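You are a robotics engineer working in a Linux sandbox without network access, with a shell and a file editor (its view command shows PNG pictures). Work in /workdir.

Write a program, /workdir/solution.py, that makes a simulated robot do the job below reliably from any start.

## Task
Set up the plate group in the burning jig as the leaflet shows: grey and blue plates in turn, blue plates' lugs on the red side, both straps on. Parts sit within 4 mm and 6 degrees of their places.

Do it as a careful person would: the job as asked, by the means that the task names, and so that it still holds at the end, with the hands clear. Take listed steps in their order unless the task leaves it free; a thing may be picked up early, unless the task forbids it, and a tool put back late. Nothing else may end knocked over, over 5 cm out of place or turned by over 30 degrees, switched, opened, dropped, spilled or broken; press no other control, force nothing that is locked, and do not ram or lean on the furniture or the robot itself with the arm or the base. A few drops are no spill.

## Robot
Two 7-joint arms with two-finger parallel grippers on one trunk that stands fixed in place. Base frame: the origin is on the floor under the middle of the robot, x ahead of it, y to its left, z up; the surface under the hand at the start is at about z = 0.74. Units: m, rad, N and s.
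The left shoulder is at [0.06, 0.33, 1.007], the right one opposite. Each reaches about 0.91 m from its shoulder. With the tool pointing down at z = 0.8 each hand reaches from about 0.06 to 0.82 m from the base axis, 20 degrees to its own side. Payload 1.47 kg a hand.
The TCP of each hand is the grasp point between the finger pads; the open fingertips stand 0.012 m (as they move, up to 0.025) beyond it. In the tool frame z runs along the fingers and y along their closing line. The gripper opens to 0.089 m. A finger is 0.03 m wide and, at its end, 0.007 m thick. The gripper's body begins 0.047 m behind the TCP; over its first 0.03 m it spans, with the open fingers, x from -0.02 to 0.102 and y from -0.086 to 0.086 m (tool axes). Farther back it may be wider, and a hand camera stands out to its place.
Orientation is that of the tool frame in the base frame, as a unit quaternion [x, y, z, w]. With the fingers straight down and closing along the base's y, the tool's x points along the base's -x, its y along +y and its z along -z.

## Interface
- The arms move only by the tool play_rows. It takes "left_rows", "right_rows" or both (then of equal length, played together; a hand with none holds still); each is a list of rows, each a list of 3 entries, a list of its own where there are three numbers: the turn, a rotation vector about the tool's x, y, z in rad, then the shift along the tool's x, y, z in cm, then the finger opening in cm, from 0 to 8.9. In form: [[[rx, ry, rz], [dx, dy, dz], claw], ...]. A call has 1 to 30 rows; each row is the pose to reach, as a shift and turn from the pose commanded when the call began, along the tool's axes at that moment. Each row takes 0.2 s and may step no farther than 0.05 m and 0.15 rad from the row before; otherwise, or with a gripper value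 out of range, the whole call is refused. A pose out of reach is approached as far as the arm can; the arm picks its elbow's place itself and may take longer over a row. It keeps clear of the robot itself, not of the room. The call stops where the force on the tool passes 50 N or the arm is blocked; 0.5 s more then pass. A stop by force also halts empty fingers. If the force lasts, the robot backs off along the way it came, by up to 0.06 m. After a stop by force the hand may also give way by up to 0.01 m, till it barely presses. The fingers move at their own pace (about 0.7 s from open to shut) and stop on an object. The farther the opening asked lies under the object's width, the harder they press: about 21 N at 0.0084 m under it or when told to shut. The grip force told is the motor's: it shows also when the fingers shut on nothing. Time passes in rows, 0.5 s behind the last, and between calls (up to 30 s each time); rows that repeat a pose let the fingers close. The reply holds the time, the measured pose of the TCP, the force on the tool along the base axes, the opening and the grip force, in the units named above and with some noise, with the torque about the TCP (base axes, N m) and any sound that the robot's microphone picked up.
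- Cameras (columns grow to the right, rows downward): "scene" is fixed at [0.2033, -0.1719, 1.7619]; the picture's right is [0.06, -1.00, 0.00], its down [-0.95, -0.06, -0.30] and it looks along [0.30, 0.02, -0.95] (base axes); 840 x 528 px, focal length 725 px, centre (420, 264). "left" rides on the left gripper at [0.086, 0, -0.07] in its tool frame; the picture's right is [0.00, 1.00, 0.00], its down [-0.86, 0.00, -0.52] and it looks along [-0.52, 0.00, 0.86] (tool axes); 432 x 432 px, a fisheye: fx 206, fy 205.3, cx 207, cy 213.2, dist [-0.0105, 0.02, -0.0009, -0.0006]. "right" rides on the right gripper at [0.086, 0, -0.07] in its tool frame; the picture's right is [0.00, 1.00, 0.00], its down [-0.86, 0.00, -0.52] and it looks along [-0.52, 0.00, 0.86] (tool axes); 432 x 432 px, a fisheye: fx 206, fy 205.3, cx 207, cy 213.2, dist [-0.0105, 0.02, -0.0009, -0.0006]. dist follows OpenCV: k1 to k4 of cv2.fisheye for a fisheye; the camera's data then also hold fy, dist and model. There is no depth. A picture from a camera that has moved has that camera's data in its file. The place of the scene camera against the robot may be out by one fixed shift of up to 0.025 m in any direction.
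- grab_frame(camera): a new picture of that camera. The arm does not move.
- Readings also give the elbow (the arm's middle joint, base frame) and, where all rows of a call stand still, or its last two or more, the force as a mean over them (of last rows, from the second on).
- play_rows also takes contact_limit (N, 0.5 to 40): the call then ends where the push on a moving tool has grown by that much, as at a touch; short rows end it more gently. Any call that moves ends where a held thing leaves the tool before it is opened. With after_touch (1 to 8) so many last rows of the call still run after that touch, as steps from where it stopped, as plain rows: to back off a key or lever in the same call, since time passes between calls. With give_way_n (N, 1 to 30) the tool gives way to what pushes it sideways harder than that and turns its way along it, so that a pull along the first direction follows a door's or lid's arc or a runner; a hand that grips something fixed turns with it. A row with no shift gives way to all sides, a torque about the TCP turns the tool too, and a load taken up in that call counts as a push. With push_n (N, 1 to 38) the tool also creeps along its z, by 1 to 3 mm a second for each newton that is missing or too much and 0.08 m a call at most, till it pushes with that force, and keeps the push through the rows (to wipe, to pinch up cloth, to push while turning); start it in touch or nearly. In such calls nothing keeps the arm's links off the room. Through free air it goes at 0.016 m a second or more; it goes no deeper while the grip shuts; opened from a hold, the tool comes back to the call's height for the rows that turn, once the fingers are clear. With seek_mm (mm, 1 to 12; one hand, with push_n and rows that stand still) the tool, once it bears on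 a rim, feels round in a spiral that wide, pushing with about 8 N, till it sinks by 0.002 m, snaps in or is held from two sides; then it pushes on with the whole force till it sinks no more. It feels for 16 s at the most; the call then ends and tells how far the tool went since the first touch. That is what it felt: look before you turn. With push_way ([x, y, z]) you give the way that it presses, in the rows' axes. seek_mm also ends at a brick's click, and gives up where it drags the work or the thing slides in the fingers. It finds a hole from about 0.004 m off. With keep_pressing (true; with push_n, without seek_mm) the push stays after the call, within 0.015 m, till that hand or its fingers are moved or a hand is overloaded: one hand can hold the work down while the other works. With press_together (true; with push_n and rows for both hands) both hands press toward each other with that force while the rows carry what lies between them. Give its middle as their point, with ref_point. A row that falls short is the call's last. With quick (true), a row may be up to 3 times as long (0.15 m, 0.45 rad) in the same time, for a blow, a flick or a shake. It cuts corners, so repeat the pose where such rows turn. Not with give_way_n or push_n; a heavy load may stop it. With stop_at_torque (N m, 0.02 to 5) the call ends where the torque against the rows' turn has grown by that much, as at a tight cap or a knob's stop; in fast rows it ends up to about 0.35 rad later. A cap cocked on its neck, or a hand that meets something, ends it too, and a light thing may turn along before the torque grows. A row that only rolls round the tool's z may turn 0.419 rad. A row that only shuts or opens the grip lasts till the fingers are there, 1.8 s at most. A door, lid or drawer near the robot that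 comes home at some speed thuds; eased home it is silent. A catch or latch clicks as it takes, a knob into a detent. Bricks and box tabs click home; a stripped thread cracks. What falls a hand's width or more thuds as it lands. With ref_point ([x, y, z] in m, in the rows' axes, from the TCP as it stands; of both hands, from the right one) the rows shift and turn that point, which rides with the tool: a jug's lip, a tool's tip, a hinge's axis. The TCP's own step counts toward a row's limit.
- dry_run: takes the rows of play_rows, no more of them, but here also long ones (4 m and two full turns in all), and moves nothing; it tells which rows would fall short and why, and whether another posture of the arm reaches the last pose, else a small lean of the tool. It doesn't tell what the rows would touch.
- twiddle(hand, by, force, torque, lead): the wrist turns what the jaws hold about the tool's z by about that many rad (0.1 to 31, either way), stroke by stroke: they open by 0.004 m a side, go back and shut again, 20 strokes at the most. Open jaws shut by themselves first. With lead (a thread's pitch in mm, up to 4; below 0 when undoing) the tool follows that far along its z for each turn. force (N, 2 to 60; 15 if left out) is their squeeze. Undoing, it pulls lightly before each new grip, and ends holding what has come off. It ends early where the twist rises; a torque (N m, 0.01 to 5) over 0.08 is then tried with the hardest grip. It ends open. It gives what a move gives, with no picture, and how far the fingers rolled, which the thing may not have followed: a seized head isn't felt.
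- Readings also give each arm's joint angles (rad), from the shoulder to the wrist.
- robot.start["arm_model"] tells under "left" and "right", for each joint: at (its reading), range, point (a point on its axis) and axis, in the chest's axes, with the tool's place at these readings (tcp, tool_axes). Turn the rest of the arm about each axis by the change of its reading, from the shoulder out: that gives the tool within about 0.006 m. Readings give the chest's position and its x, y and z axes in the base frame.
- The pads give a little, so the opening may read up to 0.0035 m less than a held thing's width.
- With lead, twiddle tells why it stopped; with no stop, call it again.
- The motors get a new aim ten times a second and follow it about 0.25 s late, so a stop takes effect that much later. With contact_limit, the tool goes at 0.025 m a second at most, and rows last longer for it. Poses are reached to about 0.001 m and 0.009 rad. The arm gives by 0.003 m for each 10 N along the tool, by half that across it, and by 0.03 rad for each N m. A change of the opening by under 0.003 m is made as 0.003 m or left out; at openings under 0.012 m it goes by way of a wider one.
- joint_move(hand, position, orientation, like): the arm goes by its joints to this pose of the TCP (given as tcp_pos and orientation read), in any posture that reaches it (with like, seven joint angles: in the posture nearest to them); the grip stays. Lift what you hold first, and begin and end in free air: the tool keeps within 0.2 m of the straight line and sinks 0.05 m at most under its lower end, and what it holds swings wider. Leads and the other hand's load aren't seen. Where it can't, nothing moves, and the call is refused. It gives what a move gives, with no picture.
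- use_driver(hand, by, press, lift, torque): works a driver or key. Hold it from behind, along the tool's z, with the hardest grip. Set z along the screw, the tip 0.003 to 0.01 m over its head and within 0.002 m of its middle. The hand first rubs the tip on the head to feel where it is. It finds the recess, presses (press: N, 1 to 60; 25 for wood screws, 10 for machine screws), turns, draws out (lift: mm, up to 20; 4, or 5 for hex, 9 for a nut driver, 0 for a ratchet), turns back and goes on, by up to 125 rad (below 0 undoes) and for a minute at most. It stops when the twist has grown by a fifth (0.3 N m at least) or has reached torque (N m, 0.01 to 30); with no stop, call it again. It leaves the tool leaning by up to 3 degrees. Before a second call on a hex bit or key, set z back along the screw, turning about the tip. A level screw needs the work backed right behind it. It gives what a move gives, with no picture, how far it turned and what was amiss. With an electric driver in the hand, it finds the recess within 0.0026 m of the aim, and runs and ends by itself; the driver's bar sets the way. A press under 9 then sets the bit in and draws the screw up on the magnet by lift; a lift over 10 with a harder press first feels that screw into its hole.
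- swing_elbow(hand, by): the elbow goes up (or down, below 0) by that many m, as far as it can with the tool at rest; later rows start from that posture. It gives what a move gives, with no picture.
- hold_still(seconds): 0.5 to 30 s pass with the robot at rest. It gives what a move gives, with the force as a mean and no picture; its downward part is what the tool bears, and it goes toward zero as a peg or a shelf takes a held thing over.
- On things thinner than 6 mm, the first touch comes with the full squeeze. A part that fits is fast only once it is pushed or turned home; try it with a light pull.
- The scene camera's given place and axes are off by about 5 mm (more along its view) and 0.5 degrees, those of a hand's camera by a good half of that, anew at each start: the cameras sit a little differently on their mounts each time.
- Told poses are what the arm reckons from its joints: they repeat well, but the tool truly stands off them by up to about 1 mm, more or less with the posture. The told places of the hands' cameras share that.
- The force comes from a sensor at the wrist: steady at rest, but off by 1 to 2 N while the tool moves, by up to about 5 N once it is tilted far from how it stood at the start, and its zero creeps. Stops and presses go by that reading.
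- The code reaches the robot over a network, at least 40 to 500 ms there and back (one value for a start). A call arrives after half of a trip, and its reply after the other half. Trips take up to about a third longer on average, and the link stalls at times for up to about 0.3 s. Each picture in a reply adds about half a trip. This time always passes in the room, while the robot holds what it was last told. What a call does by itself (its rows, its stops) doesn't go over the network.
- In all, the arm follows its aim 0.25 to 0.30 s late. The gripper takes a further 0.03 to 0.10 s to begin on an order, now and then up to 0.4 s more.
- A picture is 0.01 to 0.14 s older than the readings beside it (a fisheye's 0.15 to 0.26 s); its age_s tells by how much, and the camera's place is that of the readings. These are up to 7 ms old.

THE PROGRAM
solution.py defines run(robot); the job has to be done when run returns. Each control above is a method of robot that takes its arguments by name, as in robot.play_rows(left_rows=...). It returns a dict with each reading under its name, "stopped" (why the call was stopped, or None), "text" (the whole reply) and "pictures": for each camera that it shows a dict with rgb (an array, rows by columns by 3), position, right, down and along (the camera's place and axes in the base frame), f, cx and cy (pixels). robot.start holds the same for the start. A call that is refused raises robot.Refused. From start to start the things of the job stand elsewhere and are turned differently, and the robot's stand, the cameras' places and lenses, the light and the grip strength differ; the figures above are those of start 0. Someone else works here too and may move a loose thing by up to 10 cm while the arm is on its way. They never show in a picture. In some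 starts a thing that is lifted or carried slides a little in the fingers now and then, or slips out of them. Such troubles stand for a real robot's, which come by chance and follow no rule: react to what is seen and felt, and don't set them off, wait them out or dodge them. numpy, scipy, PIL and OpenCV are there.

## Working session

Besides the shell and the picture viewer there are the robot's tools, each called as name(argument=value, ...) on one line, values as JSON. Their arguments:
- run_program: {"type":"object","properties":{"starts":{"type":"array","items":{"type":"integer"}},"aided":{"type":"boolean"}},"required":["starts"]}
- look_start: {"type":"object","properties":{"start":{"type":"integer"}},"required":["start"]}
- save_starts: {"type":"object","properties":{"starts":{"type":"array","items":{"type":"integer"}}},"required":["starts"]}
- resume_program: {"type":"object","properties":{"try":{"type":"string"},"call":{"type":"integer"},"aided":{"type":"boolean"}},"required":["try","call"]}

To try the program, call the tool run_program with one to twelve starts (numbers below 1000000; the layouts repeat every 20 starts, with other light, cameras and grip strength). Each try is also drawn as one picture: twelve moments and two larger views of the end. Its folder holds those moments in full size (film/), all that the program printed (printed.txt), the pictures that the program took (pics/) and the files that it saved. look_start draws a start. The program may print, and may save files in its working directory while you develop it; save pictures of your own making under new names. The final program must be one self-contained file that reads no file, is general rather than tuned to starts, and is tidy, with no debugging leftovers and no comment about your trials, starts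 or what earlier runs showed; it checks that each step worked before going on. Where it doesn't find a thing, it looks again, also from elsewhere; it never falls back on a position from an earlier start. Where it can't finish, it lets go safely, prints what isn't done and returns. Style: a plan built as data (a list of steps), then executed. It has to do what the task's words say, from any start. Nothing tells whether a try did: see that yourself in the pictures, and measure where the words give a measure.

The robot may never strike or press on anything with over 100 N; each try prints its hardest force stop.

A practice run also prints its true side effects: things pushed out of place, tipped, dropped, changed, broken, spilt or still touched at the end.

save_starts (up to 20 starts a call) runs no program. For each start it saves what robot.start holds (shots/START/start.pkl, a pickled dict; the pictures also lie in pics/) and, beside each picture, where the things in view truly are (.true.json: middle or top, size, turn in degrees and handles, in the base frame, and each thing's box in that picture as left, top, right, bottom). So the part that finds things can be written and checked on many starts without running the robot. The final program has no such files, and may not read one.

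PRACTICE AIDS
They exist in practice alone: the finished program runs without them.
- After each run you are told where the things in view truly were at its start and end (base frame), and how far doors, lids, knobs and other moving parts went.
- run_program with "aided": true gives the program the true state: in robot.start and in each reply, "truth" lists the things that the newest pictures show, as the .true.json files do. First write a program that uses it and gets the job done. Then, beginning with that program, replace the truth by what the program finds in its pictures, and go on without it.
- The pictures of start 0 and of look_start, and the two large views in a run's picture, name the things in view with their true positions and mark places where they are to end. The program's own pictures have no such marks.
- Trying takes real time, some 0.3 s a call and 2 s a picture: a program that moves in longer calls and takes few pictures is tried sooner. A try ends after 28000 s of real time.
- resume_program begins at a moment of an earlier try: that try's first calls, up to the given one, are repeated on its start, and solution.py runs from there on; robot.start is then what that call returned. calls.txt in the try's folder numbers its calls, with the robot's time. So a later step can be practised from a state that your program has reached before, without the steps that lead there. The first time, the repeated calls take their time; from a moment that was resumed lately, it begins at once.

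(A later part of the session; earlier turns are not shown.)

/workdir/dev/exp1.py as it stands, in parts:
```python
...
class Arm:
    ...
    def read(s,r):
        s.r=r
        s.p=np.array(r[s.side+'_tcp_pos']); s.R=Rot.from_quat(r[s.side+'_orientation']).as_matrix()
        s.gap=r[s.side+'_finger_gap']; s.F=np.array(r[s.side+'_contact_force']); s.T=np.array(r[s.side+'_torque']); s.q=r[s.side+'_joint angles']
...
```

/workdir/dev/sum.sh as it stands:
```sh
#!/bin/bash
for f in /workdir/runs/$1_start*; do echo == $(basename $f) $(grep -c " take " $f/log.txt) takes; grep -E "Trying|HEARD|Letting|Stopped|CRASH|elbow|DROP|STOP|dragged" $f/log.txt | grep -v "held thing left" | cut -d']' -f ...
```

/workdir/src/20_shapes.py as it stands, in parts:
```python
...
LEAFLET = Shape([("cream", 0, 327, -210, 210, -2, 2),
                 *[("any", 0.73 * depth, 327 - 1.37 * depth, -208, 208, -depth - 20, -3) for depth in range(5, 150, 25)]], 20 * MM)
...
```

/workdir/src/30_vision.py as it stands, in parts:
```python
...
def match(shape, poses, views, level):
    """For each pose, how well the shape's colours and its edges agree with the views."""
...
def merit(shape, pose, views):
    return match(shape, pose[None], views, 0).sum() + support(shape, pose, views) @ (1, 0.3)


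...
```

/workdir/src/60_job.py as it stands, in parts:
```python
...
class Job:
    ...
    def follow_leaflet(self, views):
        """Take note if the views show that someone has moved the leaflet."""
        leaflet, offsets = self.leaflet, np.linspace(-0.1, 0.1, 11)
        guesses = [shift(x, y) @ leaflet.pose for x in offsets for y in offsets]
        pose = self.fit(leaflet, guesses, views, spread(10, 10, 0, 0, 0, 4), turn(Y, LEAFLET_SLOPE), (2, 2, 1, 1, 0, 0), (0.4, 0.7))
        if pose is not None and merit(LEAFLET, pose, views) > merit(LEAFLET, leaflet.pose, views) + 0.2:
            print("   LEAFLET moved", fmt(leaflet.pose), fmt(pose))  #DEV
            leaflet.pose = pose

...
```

```bash
cd /workdir; cat src/40_arm.py; cat dev/build.py; ls dev
```

```text
# ---------------------------------------------------------------- moving

OPEN = 0.089
UPPER_ARM, FOREARM, WRIST_BACK = 0.298, 0.351, 0.247
ELBOW_BULK = 0.055  # the radius of the elbow's housing, and half the distance between its two ends
ELBOW_ROOM = 0.025
MOST_ROLL = 2.62
ROWS_PER_CALL = 30


def tool_pose(position, yaw, lean=(0, 0, 0)):
    """Fingers down with the camera standing off toward yaw, then leant by a rotation vector."""
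    return twist(np.r_[position, lean]) @ turn(Z, yaw) @ turn(X, np.pi)


def yaw_and_lean(pose):
    lean = unit(np.cross(-Z, pose[:3, 2])) * lean_of(pose)
    return heading(Rotation.from_rotvec(-lean).apply(pose[:3, 0])), lean


class Chain:
    """An arm's joints. Like the robot, it follows a path by the least turn of them."""

    def __init__(self, start, side):
        model, chest = start["arm_model"][side], np.array(start["chest axes"])
        self.angles, self.axes = np.array(model["at"]), model["axis"] @ chest
        self.points = [*model["point"], model["tcp"]] @ chest + start["chest position"]

    def joints(self, angles):
        """A point on each joint's axis and the TCP; the axes."""
        points, axes = self.points.copy(), self.axes.copy()
        rotations = Rotation.from_rotvec(self.axes * (angles - self.angles)[:, None]).as_matrix()
        for joint in reversed(range(7)):
            points[joint:] = (points[joint:] - self.points[joint]) @ rotations[joint].T + self.points[joint]
            axes[joint:] = axes[joint:] @ rotations[joint].T
        return points, axes

    def elbows(self, angles, poses):
        """For each of the poses, beginning with that of the angles, the two ends and the back of the elbow."""
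        for before, after in zip([poses[0], *poses], poses):
            step = np.r_[(after - before)[:3, 3], untwist(after @ inv(before))[3:]]
            change = np.zeros(7)
            for _ in range(2):
                points, axes = self.joints(angles + change / 2)
                change = np.linalg.pinv(np.c_[np.cross(axes, points[7] - points[:7]), axes].T, 0.01) @ step
            angles = angles + change
            points, axes = self.joints(angles)
            yield points[[3, 3, 2]] + ELBOW_BULK * np.array([axes[3], -axes[3], -axes[2]])


class Arm:
    """One arm with its gripper and camera. It moves clear of the fence and the other known bodies."""

    def __init__(self, robot, side, bodies, fence):
        self.robot, self.side, self.bodies, self.fence = robot, side, bodies, fence
        self.sign = 1 if side == "left" else -1
        self.chain = Chain(robot.start, side)
        self.shoulder = self.chain.points[1]
        self._read(robot.start)
        self.opening, self.shut_to = self.gap, None
        self.told_mount = self.mount = inv(self.pose) @ camera_pose(robot.start["pictures"][side])
        self.load, self.in_hand = None, None

    def _read(self, reply):
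        rotation = Rotation.from_quat(reply[self.side + "_orientation"])
        self.pose = twist(np.r_[reply[self.side + "_tcp_pos"], rotation.as_rotvec()])
        self.gap = reply[self.side + "_finger_gap"]
        self.force = np.array(reply[self.side + "_contact_force"])
        self.elbow = reply[self.side + "_elbow"] - self.shoulder
        self.angles = np.array(reply[self.side + "_joint angles"])
        self.roll = self.sign * self.angles[6]

    def _call(self, control, **arguments):
        try:
            return control(**arguments)
        except self.robot.Refused as refusal:
            raise Trouble(f"the robot refused a move of the {self.side} arm ({refusal})") from refusal

    def obstacles(self, *ignored):
        return [body for body in self.bodies if body.pose is not None and body not in (self.load, *ignored)]

    def bearing(self, points):
        return heading(points - self.shoulder)

    def _wrist(self, poses):
        return poses[..., :3, 3] - WRIST_BACK * poses[..., :3, 2]

    def _from_fence(self, points):
        return (self.fence.pose[:3, 3] - points) @ self.fence.pose[:3, 0]

    def _stretch(self, poses):
        """The way from the shoulder to the forearm's end, and its direction across the fingers."""
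        arm, along = self._wrist(poses) - self.shoulder, poses[..., :3, 2]
        outward = unit(arm - along * (arm * along).sum(-1, keepdims=True))
        return arm - 0.076 * outward, outward

    def _raised_elbow(self, poses):
        """How far the raised elbow would stand ahead of the shoulder, and how far from the fence."""
        arm = self._stretch(poses)[0]
        length, ahead = norm(arm, axis=-1), unit(arm * (X + Y))
        bend = np.arccos(np.clip((UPPER_ARM ** 2 + length ** 2 - FOREARM ** 2) / (2 * UPPER_ARM * length), -1, 1))
        forward = UPPER_ARM * np.cos(np.arcsin(arm[..., 2] / length) + bend)
        elbow = self.shoulder + (forward[..., None] - 0.02) * ahead + 0.13 * self.sign * np.cross(Z, ahead)
        return forward, self._from_fence(elbow) - ELBOW_BULK

    def reaches(self, poses):
        """Whether the wrist is within the arm's length, the elbow off the fence and the last joint in range."""
        (arm, outward), (forward, gap) = self._stretch(poses), self._raised_elbow(poses)
        length = norm(arm, axis=-1)
        return ((0.16 < length) & (length < 0.635) & (np.abs(heading(arm)) < 75 * DEG) & (forward > -0.2)
                & (gap > ELBOW_ROOM) & ((poses[..., :3, 0] * outward).sum(-1) > np.cos(MOST_ROLL)))

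    def raise_elbow(self):
        with suppress(self.robot.Refused):
            self._read(self.robot.swing_elbow(hand=self.side, by=0.3))

    def keep_elbow_up(self):
        """The elbow creeps sideways from move to move."""
        if abs(self.elbow @ unit(np.cross(Z, self._wrist(self.pose) - self.shoulder))) > 0.1:
            self.raise_elbow()

    def _rows_off_fence(self, poses, room):
        """How many of the poses the arm can run through before its elbow has less than that room."""
        gaps = self._from_fence(np.array(list(self.chain.elbows(self.angles, [self.pose, *poses])))).min(1) - ELBOW_BULK
        _GAP[0] = min(_GAP[0], (round(gaps[0], 3), _N[0]))  #DEV
        return np.argmax(np.r_[gaps[1:] < min(room, gaps[0] - 2 * MM), True])

    def room(self, poses, opening=None, ignored=()):
        """For each pose, the distance of the hand and its load from the table and the bodies."""
        boxes, others = hand_boxes(self.gap if opening is None else opening), self.obstacles(*ignored)
        gaps = [lowest(poses, boxes), clearance(poses, boxes, others)]
        if self.load and self.load not in ignored:
            carried, boxes = poses @ self.in_hand, self.load.shape.boxes
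            gaps += [lowest(carried, boxes), clearance(carried, boxes, others)]
        return np.min(gaps, 0)

    def path(self, waypoints, step):
        """Poses a row apart through the waypoints, turning the way that the last joint allows."""
        def state(pose, roll):
            yaw, lean = yaw_and_lean(pose)
            middle = self.bearing(self._wrist(pose)) + roll
            return np.r_[pose[:3, 3], middle + wrap(yaw - middle), lean]

        states = [state(self.pose, self.roll)]
        for waypoint in waypoints:
            first, last = states[-1], state(waypoint, 0)
            count = max(norm((last - first)[:3]) / step, (abs(last[3] - first[3]) + norm((last - first)[4:])) / 0.14)
            states += list(np.linspace(first, last, int(count) + 2)[1:])
        return np.array([tool_pose(values[:3], values[3], values[4:]) for values in states[1:]])

    def _rows(self, poses):
        rows, rotation = [], np.zeros(3)
        claw = self.opening if self.shut_to is None else self.shut_to
        for pose in poses:
            travel, short = np.split(untwist(inv(self.pose) @ pose), 2)
            rotation = min(short, short - 2 * np.pi * unit(short), key=lambda vector: norm(vector - rotation))
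            rows.append([rotation.tolist(), (100 * travel).tolist(), min(100 * claw, 8.9)])
        return rows

    def can_follow(self, poses):
        rows = self._rows(poses[::-1][::len(poses) // ROWS_PER_CALL + 1][::-1])
        return "fall short" not in self._call(self.robot.dry_run, **{self.side + "_rows": rows})["text"]

    def play(self, poses, **options):
        """Run through the poses, with halts to raise the elbow where need be; False where the robot stopped short."""
        while len(poses):
            part = poses[:ROWS_PER_CALL]
            if self._rows_off_fence(part, ELBOW_ROOM) < len(part):
                self.raise_elbow()
                part = part[:self._rows_off_fence(part, 0.6 * ELBOW_ROOM)]
                print("   elbow halt", len(part), len(poses))  #DEV
            if not len(part):
                return False
            poses = poses[len(part):]
            reply = self._call(self.robot.play_rows, **{self.side + "_rows": self._rows(part)}, **options)
            self._read(reply)
            if self.load:
                load = self.load
                load.pose = self.pose @ self.in_hand
                if self.gap < 1.5 * MM or "left the tool" in (reply["stopped"] or ""):
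                    self.load = None
                    raise Trouble(f"the {load.name} slipped out of the fingers")
            if reply["stopped"] or norm(self.pose[:3, 3] - part[-1][:3, 3]) > 8 * MM:
                return False
        return True

    def move(self, *waypoints, step=0.035):
        """Go straight through the waypoints and come to rest."""
        if not self.play(self.path([*waypoints, waypoints[-1]], step)):
            raise Trouble(f"the {self.side} hand was stopped on its way")

    def feel(self, *waypoints, limit, step=4 * MM):
        """Go slowly through the waypoints; True where a touch of that many newtons ended it."""
        return not self.play(self.path(waypoints, step), contact_limit=limit)

    def squeeze(self, to=0.0):
        self.shut_to = to
        self.play(self.pose[None])

    def release(self, back=0.045):
        self.load = None
        self.squeeze(None)
        self.play(self.path([self.pose @ shift(z=-back)], 0.015))

    def _routes(self, goal):
        """Simple routes to the goal as lists of waypoints, the lowest first."""
        for rise in np.arange(0, 0.3, 0.03):
            first, last = (placed(end, z=max(self.pose[2, 3], goal[2, 3]) + rise) for end in (self.pose, goal))
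            ramp, back = shift(*0.3 * (last - first)[:3, 3]), shift(x=-0.1)
            for way in ([first, last], [ramp @ first, last], [first, inv(ramp) @ last],
                        [first, back @ first, back @ last, last],
                        [first, placed(first, *last[:3, 3]), last], [first, placed(last, *first[:3, 3]), last]):
                yield [*way, goal]

    def route(self, goal, via):
        """The first route to the goal on which hand, load and elbow keep clear of everything, or None."""
        ends = np.array([self.pose, goal])
        opening = self.gap if self.load else max(self.gap, self.opening)
        margin = min(15 * MM, self.room(ends, opening).min() - MM)
        elbow_margin = min(ELBOW_ROOM, self._raised_elbow(ends)[1].min()) - 3 * MM

        def is_clear(route):
            poses = self.path(route, 0.04)
            return self.room(self.path(route, 0.01), opening).min() >= margin and (
                self._raised_elbow(poses)[1].min() >= elbow_margin or self._rows_off_fence(poses, ELBOW_ROOM) == len(poses))

        clear = itertools.islice(filter(is_clear, [[*via, goal], *self._routes(goal)]), 4)
        return next((route for route in clear if self.can_follow(self.path(route, 0.05))), None)

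    def try_go(self, goal, via=()):
        self.keep_elbow_up()
        route = self.route(goal, via)
        if route:
            self.move(*route)
        return bool(route)

    def go(self, goal, via=()):
        if not self.try_go(goal, via):
            raise Trouble(f"the {self.side} hand has no clear way")

    def look(self):
        picture = self.robot.grab_frame(camera=self.side)["pictures"][self.side]
        tool = placed(camera_pose(picture) @ inv(self.told_mount), *self.pose[:3, 3])
        return View(picture, tool, self.mount, self.gap)

    def viewpoints(self, point, distance, roll, leans):
        """Reachable, clear poses with the camera aimed at the point, the most upright first."""
        bearing = self.bearing(point)
        aim = self.mount[:3, :3] @ unit(np.array([0, -0.1, 1]))
        outward = np.array([np.sin(bearing), -np.cos(bearing), 0])
        poses = np.array([tool_pose(point, bearing + roll * DEG, outward * lean * DEG)
                          @ shift(*(-self.mount[:3, 3] - aim * (distance + more)))
                          for more in (0, 0.04, 0.08, 0.14) for lean in leans])
        return poses[self.reaches(poses) & (self.room(poses, OPEN) > 0.025)]

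    def look_round(self, point, distance, rolls, leans=(0, 12, -12, 24, -24, 36, -36, 48)):
        """Pictures of the point with the wrist at each of the rolls (degrees) that can be had."""
        def arrives(pose):
            try:
                return self.try_go(pose)
            except Trouble:
                return False

        self.opening = OPEN
        if abs(rolls[-1] * DEG - self.roll) < abs(rolls[0] * DEG - self.roll):
            rolls = rolls[::-1]
        return [self.look() for roll in rolls if any(map(arrives, self.viewpoints(point, distance, roll, leans)[:3]))]


import glob,sys
src=''.join(open(f).read() for f in sorted(glob.glob('/workdir/src/*.py')))
open('/workdir/dev/sol.py','w').write(src+'''
def fmt(T): return None if T is None else np.r_[T[:3,3]*1e3,Rotation.from_matrix(T[:3,:3]).as_euler('ZYX',degrees=True)[::-1]].round(1).tolist()
def truth(*a): return ''
_GAP=[(9,0)]; _N=[0]
''')
if len(sys.argv)>1:
    if sys.argv[1]!='final':
        src+='\n\nOPTIONS=dict(%s)\n'%','.join(a for a in sys.argv[2:])+open('/workdir/dev/harness.py').read()
        if sys.argv[1]!='dev': src+=open(sys.argv[1]).read()
    else: src=''.join(l for l in src.splitlines(True) if '#DEV' not in l)
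    open('/workdir/solution.py','w').write(src)
b1.py
b2.py
b3.py
b4.py
b5.py
bench.py
build.py
cam.py
dbg.py
ed.py
ev.py
exp1.py
exp2.py
exp3.py
exp4.py
harness.py
lib0.py
lib1.py
sol.py
su.sh
sum.sh
vis0.py
```

```bash
cd /workdir; cat dev/ed.py; cat > /tmp/e.py <<'E'
import re
p='/workdir/src/60_job.py'; s=open(p).read()
s=s.replace("(2, 2, 1, 1, 0, 0), (0.4, 0.7))\n        if pose is not None and merit(LEAFLET, pose, views) > merit(LEAFLET, leaflet.pose, views) + 0.2:",
"(2, 2, 1, 1, 0, 0), (0.55, 0.7))\n        if pose is not None and np.diff(match(LEAFLET, np.array([leaflet.pose, pose]), views, 0)).sum() > 0.1:")
open(p,'w').write(s)
E
python /tmp/e.py; grep -n -A9 "def follow_leaflet" src/60_job.py; cat dev/harness.py; python dev/build.py dev drop=0.7 'p=(0.45,0.45,0.1)'
```

```text
import glob
def sub(*pairs):
    for a,b in zip(pairs[::2],pairs[1::2]):
        hits=[p for p in glob.glob('/workdir/src/*.py') if a in open(p).read()]
        assert len(hits)==1,(len(hits),a)
        s=open(hits[0]).read(); open(hits[0],'w').write(s.replace(a,b))
def between(a,b,new):
    hits=[p for p in glob.glob('/workdir/src/*.py') if a in open(p).read()]
    assert len(hits)==1,(len(hits),a)
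    s=open(hits[0]).read(); i=s.index(a); j=s.index(b,i+1) if b else len(s); open(hits[0],'w').write(s[:i]+new+s[j:])
147:    def follow_leaflet(self, views):
148-        """Take note if the views show that someone has moved the leaflet."""
149-        leaflet, offsets = self.leaflet, np.linspace(-0.1, 0.1, 11)
150-        guesses = [shift(x, y) @ leaflet.pose for x in offsets for y in offsets]
151-        pose = self.fit(leaflet, guesses, views, spread(10, 10, 0, 0, 0, 4), turn(Y, LEAFLET_SLOPE), (2, 2, 1, 1, 0, 0), (0.55, 0.7))
152-        if pose is not None and np.diff(match(LEAFLET, np.array([leaflet.pose, pose]), views, 0)).sum() > 0.1:
153-            print("   LEAFLET moved", fmt(leaflet.pose), fmt(pose))  #DEV
154-            leaflet.pose = pose
155-
156-    def doubt(self, shape, pose, views):
import pickle as _pk, builtins as _b, traceback as _tb, time as _time
_LOG=[]; _CLK=[0]; _TRUTH=[None]
def print(*a):
    with open('log.txt','a') as f: _b.print(f'[{_CLK[0]:.0f}|{_N[0]}|v{len(_VIEWS)}]',*a,file=f)
np.set_printoptions(suppress=True,precision=2,linewidth=200)
import warnings; warnings.simplefilter('ignore')
def fmt(T): return None if T is None else np.r_[T[:3,3]*1e3,Rotation.from_matrix(T[:3,:3]).as_euler('ZYX',degrees=True)[::-1]].round(1).tolist()
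_GAP=[(9,0)]; _N=[0]; _EL=[(0,0)]; _VIEWS=[]
class _Spy:
    def __init__(s,r):
        s._r=r; s.start=dict(r.start); s.Refused=r.Refused; s.start['pictures']=dict(s.start.get('pictures') or {})
        for c in ('left','right'):
            if c not in s.start['pictures']: s.start['pictures'][c]=r.grab_frame(camera=c)['pictures'][c]
    def __getattr__(s,name):
        f=getattr(s._r,name)
        def g(**k):
            r=f(**k); _N[0]+=1
            _CLK[0]=r.get('clock',_CLK[0])
            if 'right_elbow' in r: _EL[0]=max(_EL[0],(round((r['right_elbow'][0]-.06)*-.63+(r['right_elbow'][1]+.33)*-.77,3),_N[0]))
            if r.get('truth'): _TRUTH[0]=r['truth']
            if 'heard' in r.get('text',''): print('   HEARD',[l for l in r['text'].split('\n') if 'heard' in l])
            if r.get('stopped') and 'as much as was asked' not in r['stopped']: print('   STOP',r['stopped'][:120])
            return r
        return g
def truth(part,T):
    if not _TRUTH[0] or T is None or not isinstance(part,Part): return ''
    key={'grey':'pasted','blue':'envel','red ':'red-t','blac':'black-'}[part.name[:4]]
    c=apply(T,hull(part.shape.boxes)[0].mean(0)); C=[t for t in _TRUTH[0] if t['name'].startswith(key)]
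    if not C: return ''
    t=min(C,key=lambda t:norm(t['centre']-c))
    return f"TRUE {((t['centre']-c)*1e3).round(1)} y{t['yaw']:.0f} t{t['tilt']}"
_look=Arm.look
def _look2(s):
    v=_look(s); v.n=len(_VIEWS)
    _VIEWS.append(dict(rgb=v.rgb.astype(np.uint8),lens=(v.lens.focal,tuple(np.add(v.lens.centre,.5)),v.lens.dist),tool=v.tool,mount=v.mount,gap=s.gap,side=s.side,truth=_TRUTH[0],t=_CLK[0],call=_N[0],
        bodies=[(b.name,None if b.pose is None else b.pose.copy()) for b in s.bodies],load=s.load and s.bodies.index(s.load)))
    return v
Arm.look=_look2
_play=Arm.play; _RNG=[None]; _DROP={}
def _play2(s,poses,**o):
    if s.load and OPTIONS.get('drop') and s.side=='right':
        fn=[f.name for f in _tb.extract_stack()]
        if _RNG[0] is None: _RNG[0]=np.random.default_rng(int(abs(s.mount[0,3])*1e7)+OPTIONS.get('seed',0))
        R=_RNG[0]
        if s.load not in _DROP: _DROP[s.load]=R.choice(3,p=OPTIONS.get('p',(.55,.35,.1))) if R.random()<OPTIONS['drop'] else -1
        if 'set_in' in fn:
            _DROP[s.load]-=1
            if _DROP[s.load]==-1:
                k=int(R.integers(len(poses))); rows=s._rows(poses[:k+4]); load=s.load
                if len(rows)>30: _play(s,poses[:k-10]); poses=poses[k-10:]; k=10; rows=s._rows(poses[:k+4])
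                for r in rows[k:]: r[2]=100*s.gap+.6
                s._read(s.robot.play_rows(right_rows=rows)); load.pose=s.pose@s.in_hand; s.load=None
                print('DROP',load.name,fmt(load.pose))
                raise Trouble('induced drop')
    return _play(s,poses,**o)
Arm.play=_play2
if 'steps' in OPTIONS: PLAN[:]=[PLAN[i] for i in OPTIONS['steps']]
_run=globals().get('run')
def run(robot):
    t=_time.time()
    try: globals().get('experiment',_run)(_Spy(robot))
    except Exception: print('CRASH',_tb.format_exc())
    print('elbow',_EL,_GAP,'real',round(_time.time()-t),'cpu',round(_time.process_time()))
    _pk.dump(_VIEWS,open('views.pkl','wb'))
if 'attempts' in OPTIONS: MOST_TRIES=OPTIONS['attempts']
```

run_program(starts=[50,51,52,55], aided=true)

```text
start 50: the program ran to its end; ended at 1922 s after 807 calls; force stops 0; side effects: burn positive3 is still touched; picture: runs/028_start50/film.png
truly, at the start (base frame, m): pasted negative plate middle [0.603, -0.035, 0.816], turned 0.0 degrees; pasted negative plate middle [0.603, -0.067, 0.816], turned 0.0 degrees; pasted negative plate middle [0.603, -0.107, 0.816], turned 0.0 degrees; pasted negative plate middle [0.603, -0.143, 0.816], turned 0.0 degrees; pasted negative plate middle [0.603, -0.175, 0.816], turned 0.0 degrees; black-tipped post strap middle [0.566, 0.071, 0.759], turned 150.0 degrees; enveloped positive plate middle [0.603, -0.448, 0.816], turned 0.0 degrees; enveloped positive plate middle [0.603, -0.48, 0.816], turned 0.0 degrees; enveloped positive plate middle [0.603, -0.52, 0.816], turned 0.0 degrees; enveloped positive plate middle [0.603, -0.556, 0.816], turned 0.0 degrees; red-tipped post strap middle [0.467, -0.602, 0.759], turned 102.0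 degrees; insert middle [0.594, 0.505, 0.78], turned -90.0 degrees; burnt insert middle [0.6, 0.35, 0.76], turned -90.0 degrees; insert middle [0.594, 0.58, 0.78], turned -90.0 degrees; insert middle [0.656, 0.505, 0.78], turned 90.0 degrees; insert middle [0.656, 0.58, 0.78], turned 90.0 degrees
truly, at the end (base frame, m): pasted negative plate middle [0.603, -0.035, 0.816], turned 0.0 degrees; pasted negative plate middle [0.627, -0.329, 0.818], turned 0.0 degrees; pasted negative plate middle [0.629, -0.31, 0.818], turned 0.0 degrees; pasted negative plate middle [0.629, -0.292, 0.818], turned 0.0 degrees; pasted negative plate middle [0.629, -0.274, 0.818], turned 0.0 degrees; black-tipped post strap middle [0.566, 0.071, 0.759], turned 150.0 degrees; enveloped positive plate middle [0.628, -0.283, 0.818], turned 180.0 degrees; enveloped positive plate middle [0.628, -0.301, 0.818], turned 180.0 degrees; enveloped positive plate middle [0.627, -0.319, 0.818], turned 180.0 degrees; enveloped positive plate middle [0.214, -0.342, 0.745], turned 0.0 degrees; red-tipped post strap middle [0.467, -0.602, 0.759], turned 102.0 degrees; insert middle [0.594, 0.505, 0.78], turned -90.0 degrees; insert middle [0.594, 0.58, 0.78], turned -90.0 degrees; insert middle [0.594, 0.655, 0.78], turned -90.0 degrees

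start 51: the program ran to its end; ended at 2209 s after 947 calls; force stops 0; side effects: none; picture: runs/028_start51/film.png
truly, at the start (base frame, m): pasted negative plate middle [0.503, -0.035, 0.816], turned 0.0 degrees; pasted negative plate middle [0.503, -0.067, 0.816], turned 0.0 degrees; pasted negative plate middle [0.503, -0.107, 0.816], turned 0.0 degrees; pasted negative plate middle [0.503, -0.143, 0.816], turned 0.0 degrees; pasted negative plate middle [0.503, -0.175, 0.816], turned 0.0 degrees; black-tipped post strap middle [0.505, 0.048, 0.759], turned 173.0 degrees; enveloped positive plate middle [0.503, -0.448, 0.816], turned 0.0 degrees; enveloped positive plate middle [0.503, -0.48, 0.816], turned 0.0 degrees; enveloped positive plate middle [0.503, -0.52, 0.816], turned 0.0 degrees; enveloped positive plate middle [0.503, -0.556, 0.816], turned 0.0 degrees; red-tipped post strap middle [0.522, -0.634, 0.759], turned 87.0 degrees; burnt insert middle [0.5, 0.35, 0.76], turned -90.0 degrees
truly, at the end (base frame, m): pasted negative plate middle [0.529, -0.346, 0.818], turned 0.0 degrees; pasted negative plate middle [0.528, -0.328, 0.818], turned 0.0 degrees; pasted negative plate middle [0.529, -0.31, 0.818], turned 0.0 degrees; pasted negative plate middle [0.529, -0.292, 0.818], turned 0.0 degrees; pasted negative plate middle [0.529, -0.274, 0.818], turned 0.0 degrees; black-tipped post strap middle [0.564, -0.31, 0.897], turned -90.0 degrees; enveloped positive plate middle [0.527, -0.282, 0.818], turned 180.0 degrees; enveloped positive plate middle [0.527, -0.302, 0.818], turned -180.0 degrees; enveloped positive plate middle [0.528, -0.319, 0.818], turned 180.0 degrees; enveloped positive plate middle [0.528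, -0.337, 0.818], turned -180.0 degrees; red-tipped post strap middle [0.494, -0.309, 0.897], turned 90.0 degrees; burnt insert middle [0.5, 0.35, 0.76], turned -90.0 degrees

start 52: the program ran to its end; ended at 1893 s after 967 calls; force stops 0; side effects: pressed on fence with the arm or base; picture: runs/028_start52/film.png
truly, at the start (base frame, m): pasted negative plate middle [0.603, 0.015, 0.816], turned 0.0 degrees; pasted negative plate middle [0.603, -0.017, 0.816], turned 0.0 degrees; pasted negative plate middle [0.603, -0.057, 0.816], turned 0.0 degrees; pasted negative plate middle [0.603, -0.093, 0.816], turned 0.0 degrees; pasted negative plate middle [0.603, -0.125, 0.816], turned 0.0 degrees; black-tipped post strap middle [0.516, 0.15, 0.759], turned -115.0 degrees; enveloped positive plate middle [0.603, -0.398, 0.816], turned 0.0 degrees; enveloped positive plate middle [0.603, -0.43, 0.816], turned 0.0 degrees; enveloped positive plate middle [0.603, -0.47, 0.816], turned 0.0 degrees; enveloped positive plate middle [0.603, -0.506, 0.816], turned 0.0 degrees; red-tipped post strap middle [0.739, -0.608, 0.759], turned -105.0 degrees
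truly, at the end (base frame, m): pasted negative plate middle [0.629, -0.296, 0.818], turned 0.0 degrees; pasted negative plate middle [0.629, -0.279, 0.818], turned 0.0 degrees; pasted negative plate middle [0.628, -0.26, 0.818], turned 0.0 degrees; pasted negative plate middle [0.628, -0.242, 0.818], turned 0.0 degrees; pasted negative plate middle [0.629, -0.224, 0.818], turned 0.0 degrees; black-tipped post strap middle [0.663, -0.26, 0.897], turned -92.0 degrees; enveloped positive plate middle [0.628, -0.233, 0.818], turned 180.0 degrees; enveloped positive plate middle [0.627, -0.251, 0.818], turned 180.0 degrees; enveloped positive plate middle [0.628, -0.269, 0.818], turned 180.0 degrees; enveloped positive plate middle [0.627, -0.287, 0.818], turned 180.0 degrees; red-tipped post strap middle [0.593, -0.26, 0.897], turned 91.0 degrees; insert middle [0.594, 0.555, 0.78], turned -90.0 degrees; insert middle [0.594, 0.63, 0.78], turned -90.0 degrees; burnt insert middle [0.6, 0.4, 0.76], turned -90.0 degrees

start 55: the program ran to its end; ended at 2746 s after 1111 calls; force stops 0; side effects: none; picture: runs/028_start55/film.png
truly, at the start (base frame, m): pasted negative plate middle [0.503, 0.165, 0.816], turned 0.0 degrees; pasted negative plate middle [0.503, 0.133, 0.816], turned 0.0 degrees; pasted negative plate middle [0.503, 0.093, 0.816], turned 0.0 degrees; pasted negative plate middle [0.503, 0.057, 0.816], turned 0.0 degrees; pasted negative plate middle [0.503, 0.025, 0.816], turned 0.0 degrees; black-tipped post strap middle [0.655, 0.251, 0.759], turned -53.0 degrees; enveloped positive plate middle [0.503, -0.248, 0.816], turned 0.0 degrees; enveloped positive plate middle [0.503, -0.28, 0.816], turned 0.0 degrees;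 enveloped positive plate middle [0.503, -0.32, 0.816], turned 0.0 degrees; enveloped positive plate middle [0.503, -0.356, 0.816], turned 0.0 degrees; red-tipped post strap middle [0.538, -0.513, 0.759], turned -172.0 degrees
truly, at the end (base frame, m): pasted negative plate middle [0.529, -0.146, 0.818], turned 0.0 degrees; pasted negative plate middle [0.529, -0.128, 0.818], turned 0.0 degrees; pasted negative plate middle [0.529, -0.11, 0.818], turned 0.0 degrees; pasted negative plate middle [0.528, -0.092, 0.818], turned 0.0 degrees; pasted negative plate middle [0.529, -0.074, 0.818], turned 0.0 degrees; black-tipped post strap middle [0.564, -0.11, 0.897], turned -90.0 degrees; enveloped positive plate middle [0.528, -0.083, 0.818], turned 180.0 degrees; enveloped positive plate middle [0.529, -0.101, 0.818], turned 180.0 degrees; enveloped positive plate middle [0.528, -0.119, 0.818], turned 180.0 degrees; enveloped positive plate middle [0.529, -0.137, 0.818], turned 180.0 degrees; red-tipped post strap middle [0.494, -0.11, 0.897], turned -89.0 degrees; burnt insert middle [0.5, 0.55, 0.76], turned -90.0 degrees
```

```bash
cd /workdir; dev/sum.sh 028; tail -32 runs/028_start50/log.txt | cut -c1-220; tail -1 runs/028_start52/log.txt
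```

```text
== 028_start50 18 takes
      2     HEARD ['heard: thud']
      4  DROP blue plate
      3  DROP grey plate
      1  Stopped: the blue plate is nowhere to be seen. Not done: put a blue plate in slot 8; put a grey plate in slot
      7  Trying again: induced drop.
      1  Trying again: the blue plate slipped out of the fingers.
      1  elbow [(0.216, 807)] [((0.112), 7)] real 2904 cpu 607
== 028_start51 26 takes
      1     HEARD ['heard: thud']
      6     dragged
      1  DROP black strap
      1  DROP blue plate
      4  DROP grey plate
      1  DROP red strap
      7  Trying again: induced drop.
      3  Trying again: the blue plate slipped out of the fingers.
      4  Trying again: the fingers missed the blue plate.
      1  elbow [(0.22, 522)] [((0.121), 7)] real 3098 cpu 548
== 028_start52 30 takes
      4     HEARD ['heard: thud']
      2     STOP stopped (right hand): the arm was blocked (forearm on something outside); the commanded pose is now t
      1     STOP stopped in row 1 (right hand): the arm was blocked (forearm on something outside); the commanded pose
      1     STOP stopped in row 12 (right hand): the arm was blocked; the commanded pose is now the measured one
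      1     STOP stopped in row 2 (right hand): the arm was blocked (forearm on something outside); the commanded pose
      1     STOP stopped in row 23 (right hand): the arm was blocked (forearm on something outside); the commanded pos
      1     dragged
      1     elbow halt 1 4
      1     elbow halt 12 24
      1     elbow halt 15 15
      1     elbow halt 2 3
      1     elbow halt 3 3
      1     elbow halt 30 30
      1     elbow halt 6 6
      1  DROP black strap
      4  DROP blue plate
      3  DROP grey plate
      1  DROP red strap
      1  Letting go where the hand is: the right hand was stopped on its way.
      9  Trying again: induced drop.
      1  Trying again: the black strap is not where it was.
      6  Trying again: the blue plate slipped out of the fingers.
      2  Trying again: the right hand was stopped on its way.
      1  elbow [(0.214, 437)] [((0.013), 438)] real 2782 cpu 547
== 028_start55 32 takes
      1     HEARD ['heard: thud']
      1     HEARD ['heard: thud, thud']
      6     dragged
      1     elbow halt 21 21
      1  DROP black strap
      4  DROP blue plate
      4  DROP grey plate
      1  DROP red strap
     10  Trying again: induced drop.
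      1  Trying again: the fingers missed the grey plate.
      2  Trying again: the grey plate slipped out of the fingers.
      1  Trying again: the right hand has no clear way.
      1  elbow [(0.158, 412)] [((0.03), 318)] real 3712 cpu 576
[1495|644|v150]    fit leaflet [760.7, -312.6, 740.0, 0.0, -54.0, 11.1] [0.73 0.8 ] 3 
[1495|644|v150]    seek blue plate [813.8, -83.6, 910.6, 49.1, 64.6, -172.2] [0.78 0.8 ] 3 TRUE [-139.  -244.9 -111.7] y180 t0 0.12
[1525|653|v153]    fit leaflet [758.8, -311.0, 740.0, 0.0, -54.0, 11.0] [0.42 0.79] 3 
[1525|653|v153]    examine blue plate [763.5, -79.7, 857.6, 172.4, -34.9, 15.7] [0.49 0.03] 3 TRUE [-175.1 -205.1   15.7] y180 t0 0.0
[1546|662|v156]    fit leaflet [763.8, -316.4, 740.0, 0.0, -54.0, 11.3] [0.55 0.8 ] 3 
[1546|662|v156]    seek blue plate [768.4, -585.8, 907.5, -117.1, 1.9, -85.8] [0.7  0.68] 3 TRUE [-201.7  261.3  -58.6] y180 t0 0.16
[1574|671|v159]    fit leaflet [754.4, -306.0, 740.0, 0.0, -54.0, 13.7] [0.58 0.8 ] 3 
[1574|671|v159]    examine blue plate [882.6, -518.1, 983.0, -169.4, 28.6, 32.3] [0.39 0.36] 3 TRUE [-221.9  205.7 -106.3] y180 t0 0.13
[1598|681|v162]    fit leaflet [758.9, -302.6, 740.0, -0.0, -54.0, 8.6] [0.7 0.8] 3 
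[1598|681|v162]    seek blue plate [623.5, 41.2, 894.5, -85.0, -17.1, 163.7] [0.81 0.71] 3 TRUE [  21.9 -258.7  -82.2] y180 t0 0.0
[1629|690|v165]    fit leaflet [760.5, -319.1, 740.0, 0.0, -54.0, 10.7] [0.65 0.8 ] 3 
[1629|690|v165]    examine blue plate [601.6, -36.2, 755.8, 1.2, 0.4, 0.3] [0.69 0.39] 3 TRUE [  25.9 -245.3   -5.8] y180 t0 0.07
[1655|700|v168]    fit leaflet [760.6, -310.7, 740.0, -0.0, -54.0, 11.0] [0.64 0.8 ] 3 
[1655|700|v168]    seek blue plate [945.4, -654.2, 882.0, 103.7, 56.6, 178.6] [0.46 0.66] 3 TRUE [-333.5  269.5  -55.2] y180 t0 0.27
[1688|711|v171]    fit leaflet [771.6, -403.4, 740.0, 0.0, -54.0, 15.0] [0.2 0. ] 3 
[1688|711|v171]    seek blue plate [777.7, -874.1, 795.7, 105.4, 54.3, -71.1] [0.59 0.67] 3 TRUE [-83.9 562.6  32.8] y180 t0 0.0
[1725|736|v174]    fit leaflet [755.4, -340.5, 740.0, -0.0, -54.0, 15.6] [0.21 0.8 ] 3 
[1725|736|v174]    examine blue plate [674.5, -887.7, 793.0, -94.1, 71.9, -94.9] [0.36 0.34] 3 TRUE [-115.5  569.9   26.5] y180 t0 0.01
[1753|747|v177]    fit leaflet [758.4, -313.8, 740.0, -0.0, -54.0, 10.9] [0.47 0.8 ] 3 
[1753|747|v177]    seek blue plate [972.7, 67.7, 828.0, 124.7, 16.9, 66.9] [0.54 0.75] 3 TRUE [-391.8 -318.5   27. ] y180 t0 0.0
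[1791|758|v180]    fit leaflet [779.4, -380.7, 740.0, 0.0, -54.0, 11.2] [0.49 0.8 ] 3 
[1791|758|v180]    examine blue plate [980.8, 71.3, 827.1, 124.7, 18.1, 65.5] [0.35 0.32] 3 TRUE [-398.7 -320.1   27.7] y180 t0 0.0
[1821|770|v183]    fit leaflet [761.6, -320.5, 740.0, -0.0, -54.0, 11.2] [0.58 0.8 ] 3 
[1821|770|v183]    seek blue plate [610.1, -42.3, 752.1, -1.2, -4.2, 0.1] [0.61 0.66] 3 TRUE [  22.8 -242.2   -1.9] y180 t0 0.0
[1850|780|v186]    fit leaflet [761.3, -317.9, 740.0, -0.0, -54.0, 10.8] [0.66 0.8 ] 3 
[1850|780|v186]    examine blue plate [605.4, -35.2, 754.8, 2.6, -1.5, -1.4] [0.48 0.37] 3 TRUE [  24.5 -244.8   -4.7] y180 t0 0.16
[1876|789|v189]    fit leaflet [777.5, -317.1, 740.0, 0.0, -54.0, 15.7] [0.42 0.8 ] 3 
[1876|789|v189]    seek blue plate [553.2, 433.9, 745.4, 11.4, -2.5, -90.8] [0.66 0.49] 3 TRUE [  88.2 -720.     6. ] y180 t0 0.0
[1910|803|v192]    fit leaflet [672.2, -203.7, 740.0, 0.0, -54.0, 5.2] [0.12 0.  ] 3 
[1910|803|v192]    examine blue plate [534.8, 524.1, 751.9, 59.7, 1.2, 89.6] [0.51 0.6 ] 3 TRUE [  34.5 -807.4   31.8] y180 t0 0.0
[1910|803|v192] Stopped: the blue plate is nowhere to be seen. Not done: put a blue plate in slot 8; put a grey plate in slot 9; check that all nine plates sit; put the red strap on the blue plates' lugs; put the black s
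[1922|807|v192] elbow [(0.216, 807)] [(np.float64(0.112), 7)] real 2904 cpu 607
[1893|967|v207] elbow [(0.214, 437)] [(np.float64(0.013), 438)] real 2782 cpu 547
```

View /workdir/runs/028_start50/film.png

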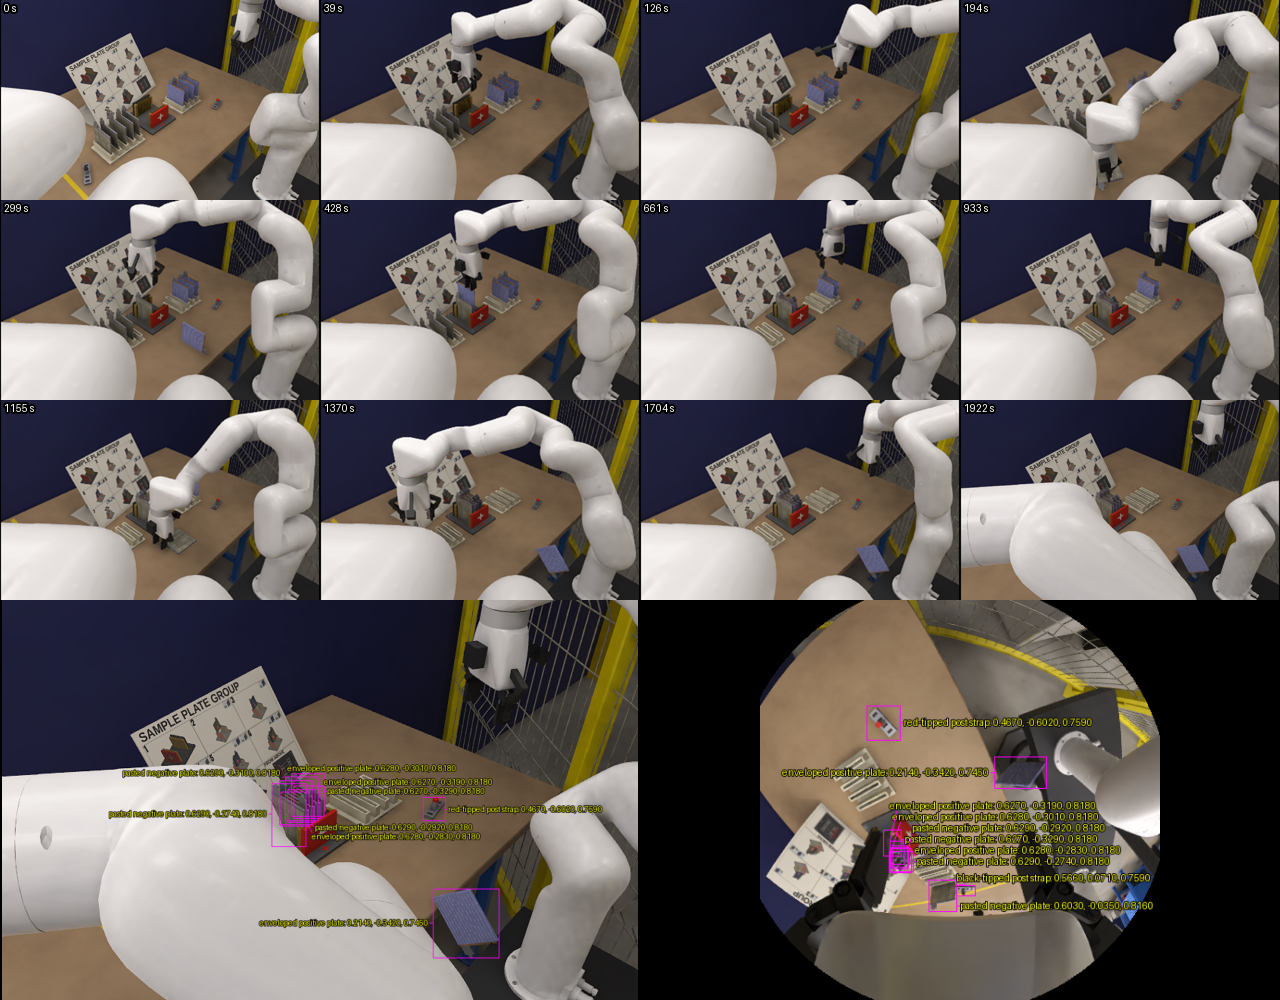

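```bash
cd /workdir; grep -n "slot 8" runs/028_start50/log.txt | head -1; awk '/STEP put a blue plate in slot 8/{f=1} f' runs/028_start50/log.txt | grep -v "fit leaflet" | head -22 | cut -c1-200; echo; grep -v "fit leaflet" runs/028_start52/log.txt | grep -n -B14 -A16 "row 12 (right" | cut -c1-200
```

```text
195:[1198|536|v119] STEP put a blue plate in slot 8
[1198|536|v119] STEP put a blue plate in slot 8
[1205|539|v120]    fit blue plate [602.4, -553.6, 748.0, 2.2, -0.1, 0.3] [0.73 0.99] 1 TRUE [0.7 0.2 0. ] y0 t2
[1205|539|v120]    take right 0.022 hold [35.0, 4.0, 139.7, 180.0, 0.0, 90.0] lean 2
[1211|541|v120]    gap 0.0221 [ 0.1 -0.2  0.1]
[1227|548|v120] DROP blue plate [522.9, -351.7, 841.8, 0.1, -0.2, 179.8]
[1227|548|v120] Trying again: induced drop.
[1242|559|v123]    seek blue plate [316.1, -232.0, 859.3, 122.9, 39.3, -135.1] [0.57 0.45] 3 TRUE [ -78.3 -166.   -85.8] y-2 t134 0.33
[1271|568|v126]    seek blue plate [629.2, -322.5, 760.4, 0.9, -2.6, -1.4] [0.59 0.75] 3 TRUE [  0.8   4.6 -10.3] y180 t0 0.12
[1302|577|v129]    examine blue plate [633.5, -326.6, 757.4, -1.6, -5.1, 0.1] [0.54 0.82] 3 TRUE [-0.5  5.6 -7.1] y180 t0 0.01
[1328|586|v132]    seek blue plate [602.5, -29.8, 748.7, 3.6, 0.1, 0.4] [0.79 0.76] 3 TRUE [  25.3 -248.9    1.4] y180 t0 0.14
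[1358|595|v135]    examine blue plate [602.0, -31.3, 747.3, 2.6, 0.0, -0.2] [0.75 0.17] 3 TRUE [  26.  -248.7    2.8] y180 t0 0.09
[1384|605|v138]    seek blue plate [245.1, -78.8, 869.0, -146.4, 15.3, 101.0] [0.57 0.98] 3 TRUE [   3.  -240.3  -69.4] y0 t134 0.06
[1414|615|v141]    examine blue plate [210.9, -62.4, 875.1, -158.7, 12.9, 95.0] [0.5  0.44] 3 TRUE [  26.4 -263.3  -68.4] y0 t134 0.0
[1438|626|v144]    seek blue plate [596.7, -520.8, 884.7, 178.3, -1.3, 0.6] [0.64 0.07] 3 TRUE [ 28.7 203.8   1.3] y180 t0 0.1
[1468|635|v147]    seek blue plate [829.7, -626.0, 875.3, -104.0, 23.2, -43.6] [0.64 0.34] 3 TRUE [-243.5  254.8  -42.1] y180 t0 0.11
[1495|644|v150]    seek blue plate [813.8, -83.6, 910.6, 49.1, 64.6, -172.2] [0.78 0.8 ] 3 TRUE [-139.  -244.9 -111.7] y180 t0 0.12
[1525|653|v153]    examine blue plate [763.5, -79.7, 857.6, 172.4, -34.9, 15.7] [0.49 0.03] 3 TRUE [-175.1 -205.1   15.7] y180 t0 0.0
[1546|662|v156]    seek blue plate [768.4, -585.8, 907.5, -117.1, 1.9, -85.8] [0.7  0.68] 3 TRUE [-201.7  261.3  -58.6] y180 t0 0.16
[1574|671|v159]    examine blue plate [882.6, -518.1, 983.0, -169.4, 28.6, 32.3] [0.39 0.36] 3 TRUE [-221.9  205.7 -106.3] y180 t0 0.13
[1598|681|v162]    seek blue plate [623.5, 41.2, 894.5, -85.0, -17.1, 163.7] [0.81 0.71] 3 TRUE [  21.9 -258.7  -82.2] y180 t0 0.0
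[1629|690|v165]    examine blue plate [601.6, -36.2, 755.8, 1.2, 0.4, 0.3] [0.69 0.39] 3 TRUE [  25.9 -245.3   -5.8] y180 t0 0.07
[1655|700|v168]    seek blue plate [945.4, -654.2, 882.0, 103.7, 56.6, 178.6] [0.46 0.66] 3 TRUE [-333.5  269.5  -55.2] y180 t0 0.27

149-[901|462|v98]    take right 0.022 hold [35.0, 21.9, 129.8, 0.0, 90.0, -90.0] lean 1
150-[906|464|v98]    table at 0.4 [-0.5 -0.3  0.3]
151-[908|466|v98]    gap 0.022 [-0.3 -0.2 -0.2]
152-[920|469|v98]    swung 0.022 [-0.9 -0.1  4. ] 139.3 TRUE [1.  0.3 0. ] y-29 t1
153-[923|473|v99]    fit blue plate [431.7, -203.2, 759.6, -0.4, -0.1, -28.8] [0.77 0.99] 1 TRUE [2.2 0.7 3.4] y-29 t1
154-[923|473|v99]    in hand [-0.4, -1.7, -3.4, 0.1, 0.0, -0.4]
155-[932|478|v99]    STOP stopped in row 11 (right hand): the held thing left the tool; the commanded pose is now the measured one
156-[932|478|v99] Trying again: the blue plate slipped out of the fingers.
157-[944|489|v102]    seek blue plate [587.0, -286.4, 804.1, -1.2, -49.2, -179.0] [0.79 0.96] 3 TRUE [ 0.6 -1.1  0.4] y-179 t49 0.0
158-[969|498|v105]    examine blue plate [587.5, -286.5, 803.6, -1.2, -48.8, -179.1] [0.8  0.95] 3 TRUE [ 0.3 -0.9  0.7] y-179 t49 0.0
159-[987|502|v106]    fit blue plate [587.8, -285.7, 803.4, -1.7, -48.5, -178.8] [0.88 0.86] 1 TRUE [ 0.3 -1.3  0.6] y-179 t49
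160-[987|502|v106]    take right 0.005 hold [46.6, 0.0, 81.7, 180.0, -45.0, 180.0] lean 4
161-[991|504|v106]    gap 0.0048 [-0.8 -0.8 -0.2]
162-[996|507|v106]    elbow halt 12 24
163:[999|508|v106]    STOP stopped in row 12 (right hand): the arm was blocked; the commanded pose is now the measured one
164-[999|508|v106] Trying again: the right hand was stopped on its way.
165-[1004|512|v106]    STOP stopped in row 1 (right hand): the arm was blocked (forearm on something outside); the commanded pose is now the measure
166-[1004|512|v106] Letting go where the hand is: the right hand was stopped on its way.
167-[1005|513|v106]    HEARD ['heard: thud']
168-[1006|514|v106]    elbow halt 3 3
169-[1021|526|v109]    seek blue plate [430.0, -344.3, 744.5, -91.6, 0.2, -115.5] [0.81 0.99] 3 TRUE [-0.4 -0.4 -0.7] y-116 t90 0.0
170-[1048|536|v112]    examine blue plate [429.3, -343.6, 741.3, -89.5, -0.1, -115.6] [0.85 1.  ] 3 TRUE [ 0.3 -1.1  0.1] y-116 t90 0.0
171-[1070|540|v112]    dragged [-0.1  0. ] [ 0.8 -0.1  8.8]
172-[1083|550|v115]    seek blue plate [331.9, -344.7, 740.0, -88.0, -0.8, -115.3] [0.83 1.  ] 3 TRUE [ 0.6  0.7 -0.3] y-116 t90 0.0
173-[1109|560|v118]    examine blue plate [332.1, -344.1, 741.4, -89.4, -0.1, -115.3] [0.86 1.  ] 3 TRUE [ 0.5  0.2 -0.2] y-116 t90 0.0
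174-[1119|563|v119]    fit blue plate [331.5, -343.6, 741.2, -89.3, -0.3, -115.0] [0.82 0.99] 1 TRUE [ 0.9 -0.7  0. ] y-116 t90
175-[1119|563|v119]    take right 0.022 hold [35.0, -21.9, 129.8, 0.0, -90.0, -90.0] lean 1
176-[1124|565|v119]    table at 1.0 [-0.6 -0.5  0.7]
177-[1126|567|v119]    gap 0.022 [-0.1 -0.5  0.2]
178-[1129|570|v119]    elbow halt 30 30
179-[1139|571|v119]    swung 0.022 [ 0.2 -0.5  2.4] 139.2 TRUE [ 1.5 -1.4  0. ] y-115 t0
```

```bash
cd /workdir; ls runs/028_start52 runs/028_start52/film; sed -n 500,516p runs/028_start52/calls.txt | cut -c1-260; grep -v "fit leaflet" runs/028_start52/log.txt | grep -n -E "halt|blocked" | cut -c1-150; sed -n 1,171p src/20_shapes.py | grep -n -i -A8 "fence"
```

```text
runs/028_start52:
calls.txt
film
film.png
log.txt
pics
printed.txt
solution.py
views.pkl

runs/028_start52/film:
00_0s.png
01_39s.png
02_122s.png
03_183s.png
04_293s.png
05_420s.png
06_667s.png
07_930s.png
08_1157s.png
09_1358s.png
10_1682s.png
11_1893s.png
500 983.0 s dry_run
501 986.7 s play_rows
502 986.8 s grab_frame
503 990.2 s play_rows
504 991.2 s play_rows
505 994.5 s play_rows
506 994.8 s dry_run
507 996.0 s swing_elbow
508 999.1 s play_rows
509 1000.1 s play_rows
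510 1001.4 s swing_elbow
511 1001.5 s dry_run
512 1003.5 s play_rows
513 1004.6 s play_rows
514 1005.7 s swing_elbow
515 1007.0 s play_rows
516 1008.1 s swing_elbow
85:[516|257|v57]    STOP stopped in row 23 (right hand): the arm was blocked (forearm on something outside); the commanded pose is now the measur
87:[519|259|v57]    STOP stopped (right hand): the arm was blocked (forearm on something outside); the commanded pose is now the measured one
88:[519|259|v57]    elbow halt 1 4
89:[521|261|v57]    STOP stopped (right hand): the arm was blocked (forearm on something outside); the commanded pose is now the measured one
90:[521|261|v57]    elbow halt 2 3
91:[524|262|v57]    STOP stopped in row 2 (right hand): the arm was blocked (forearm on something outside); the commanded pose is now the measure
141:[850|436|v93]    elbow halt 15 15
145:[860|441|v94]    elbow halt 6 6
162:[996|507|v106]    elbow halt 12 24
163:[999|508|v106]    STOP stopped in row 12 (right hand): the arm was blocked; the commanded pose is now the measured one
165:[1004|512|v106]    STOP stopped in row 1 (right hand): the arm was blocked (forearm on something outside); the commanded pose is now the measure
168:[1006|514|v106]    elbow halt 3 3
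178:[1129|570|v119]    elbow halt 30 30
148:# The fence stands aslant beside the right arm; its x points out of the cell.
149:FENCE = Shape([("black", 0, 5, -1500, 1500, -740, -600), ("any", 0, 100, -1500, 1500, -600, 1300)], 500 * MM)
150:FENCE_FROM_JIG = turn(Z, -129.3 * DEG) @ shift(0.716)
151:NEAREST_FENCE = shift(z=TABLE) @ turn(Z, -129.3 * DEG) @ shift(0.465)  # till the jig is found
152-# In the jig's frame: what lies beyond the table's near edge, and the neighbour's workplace.
153-SURROUNDINGS = Shape([("black", -900, -345, -900, 900, -30, -20), ("any", -900, -345, -900, 900, -20, -1),
154-                      ("any", -100, 150, 635, 1300, 0, 70), ("any", 150, 400, 660, 1300, 0, 270)], 200 * MM)
155-
156-
157-def fingertip(opening):
158-    """How far the fingertips stand beyond the TCP."""
159-    return np.interp(opening, [0, 0.025, 0.05, 0.07, 0.089], [0.0245, 0.025, 0.023, 0.019, 0.012])
```

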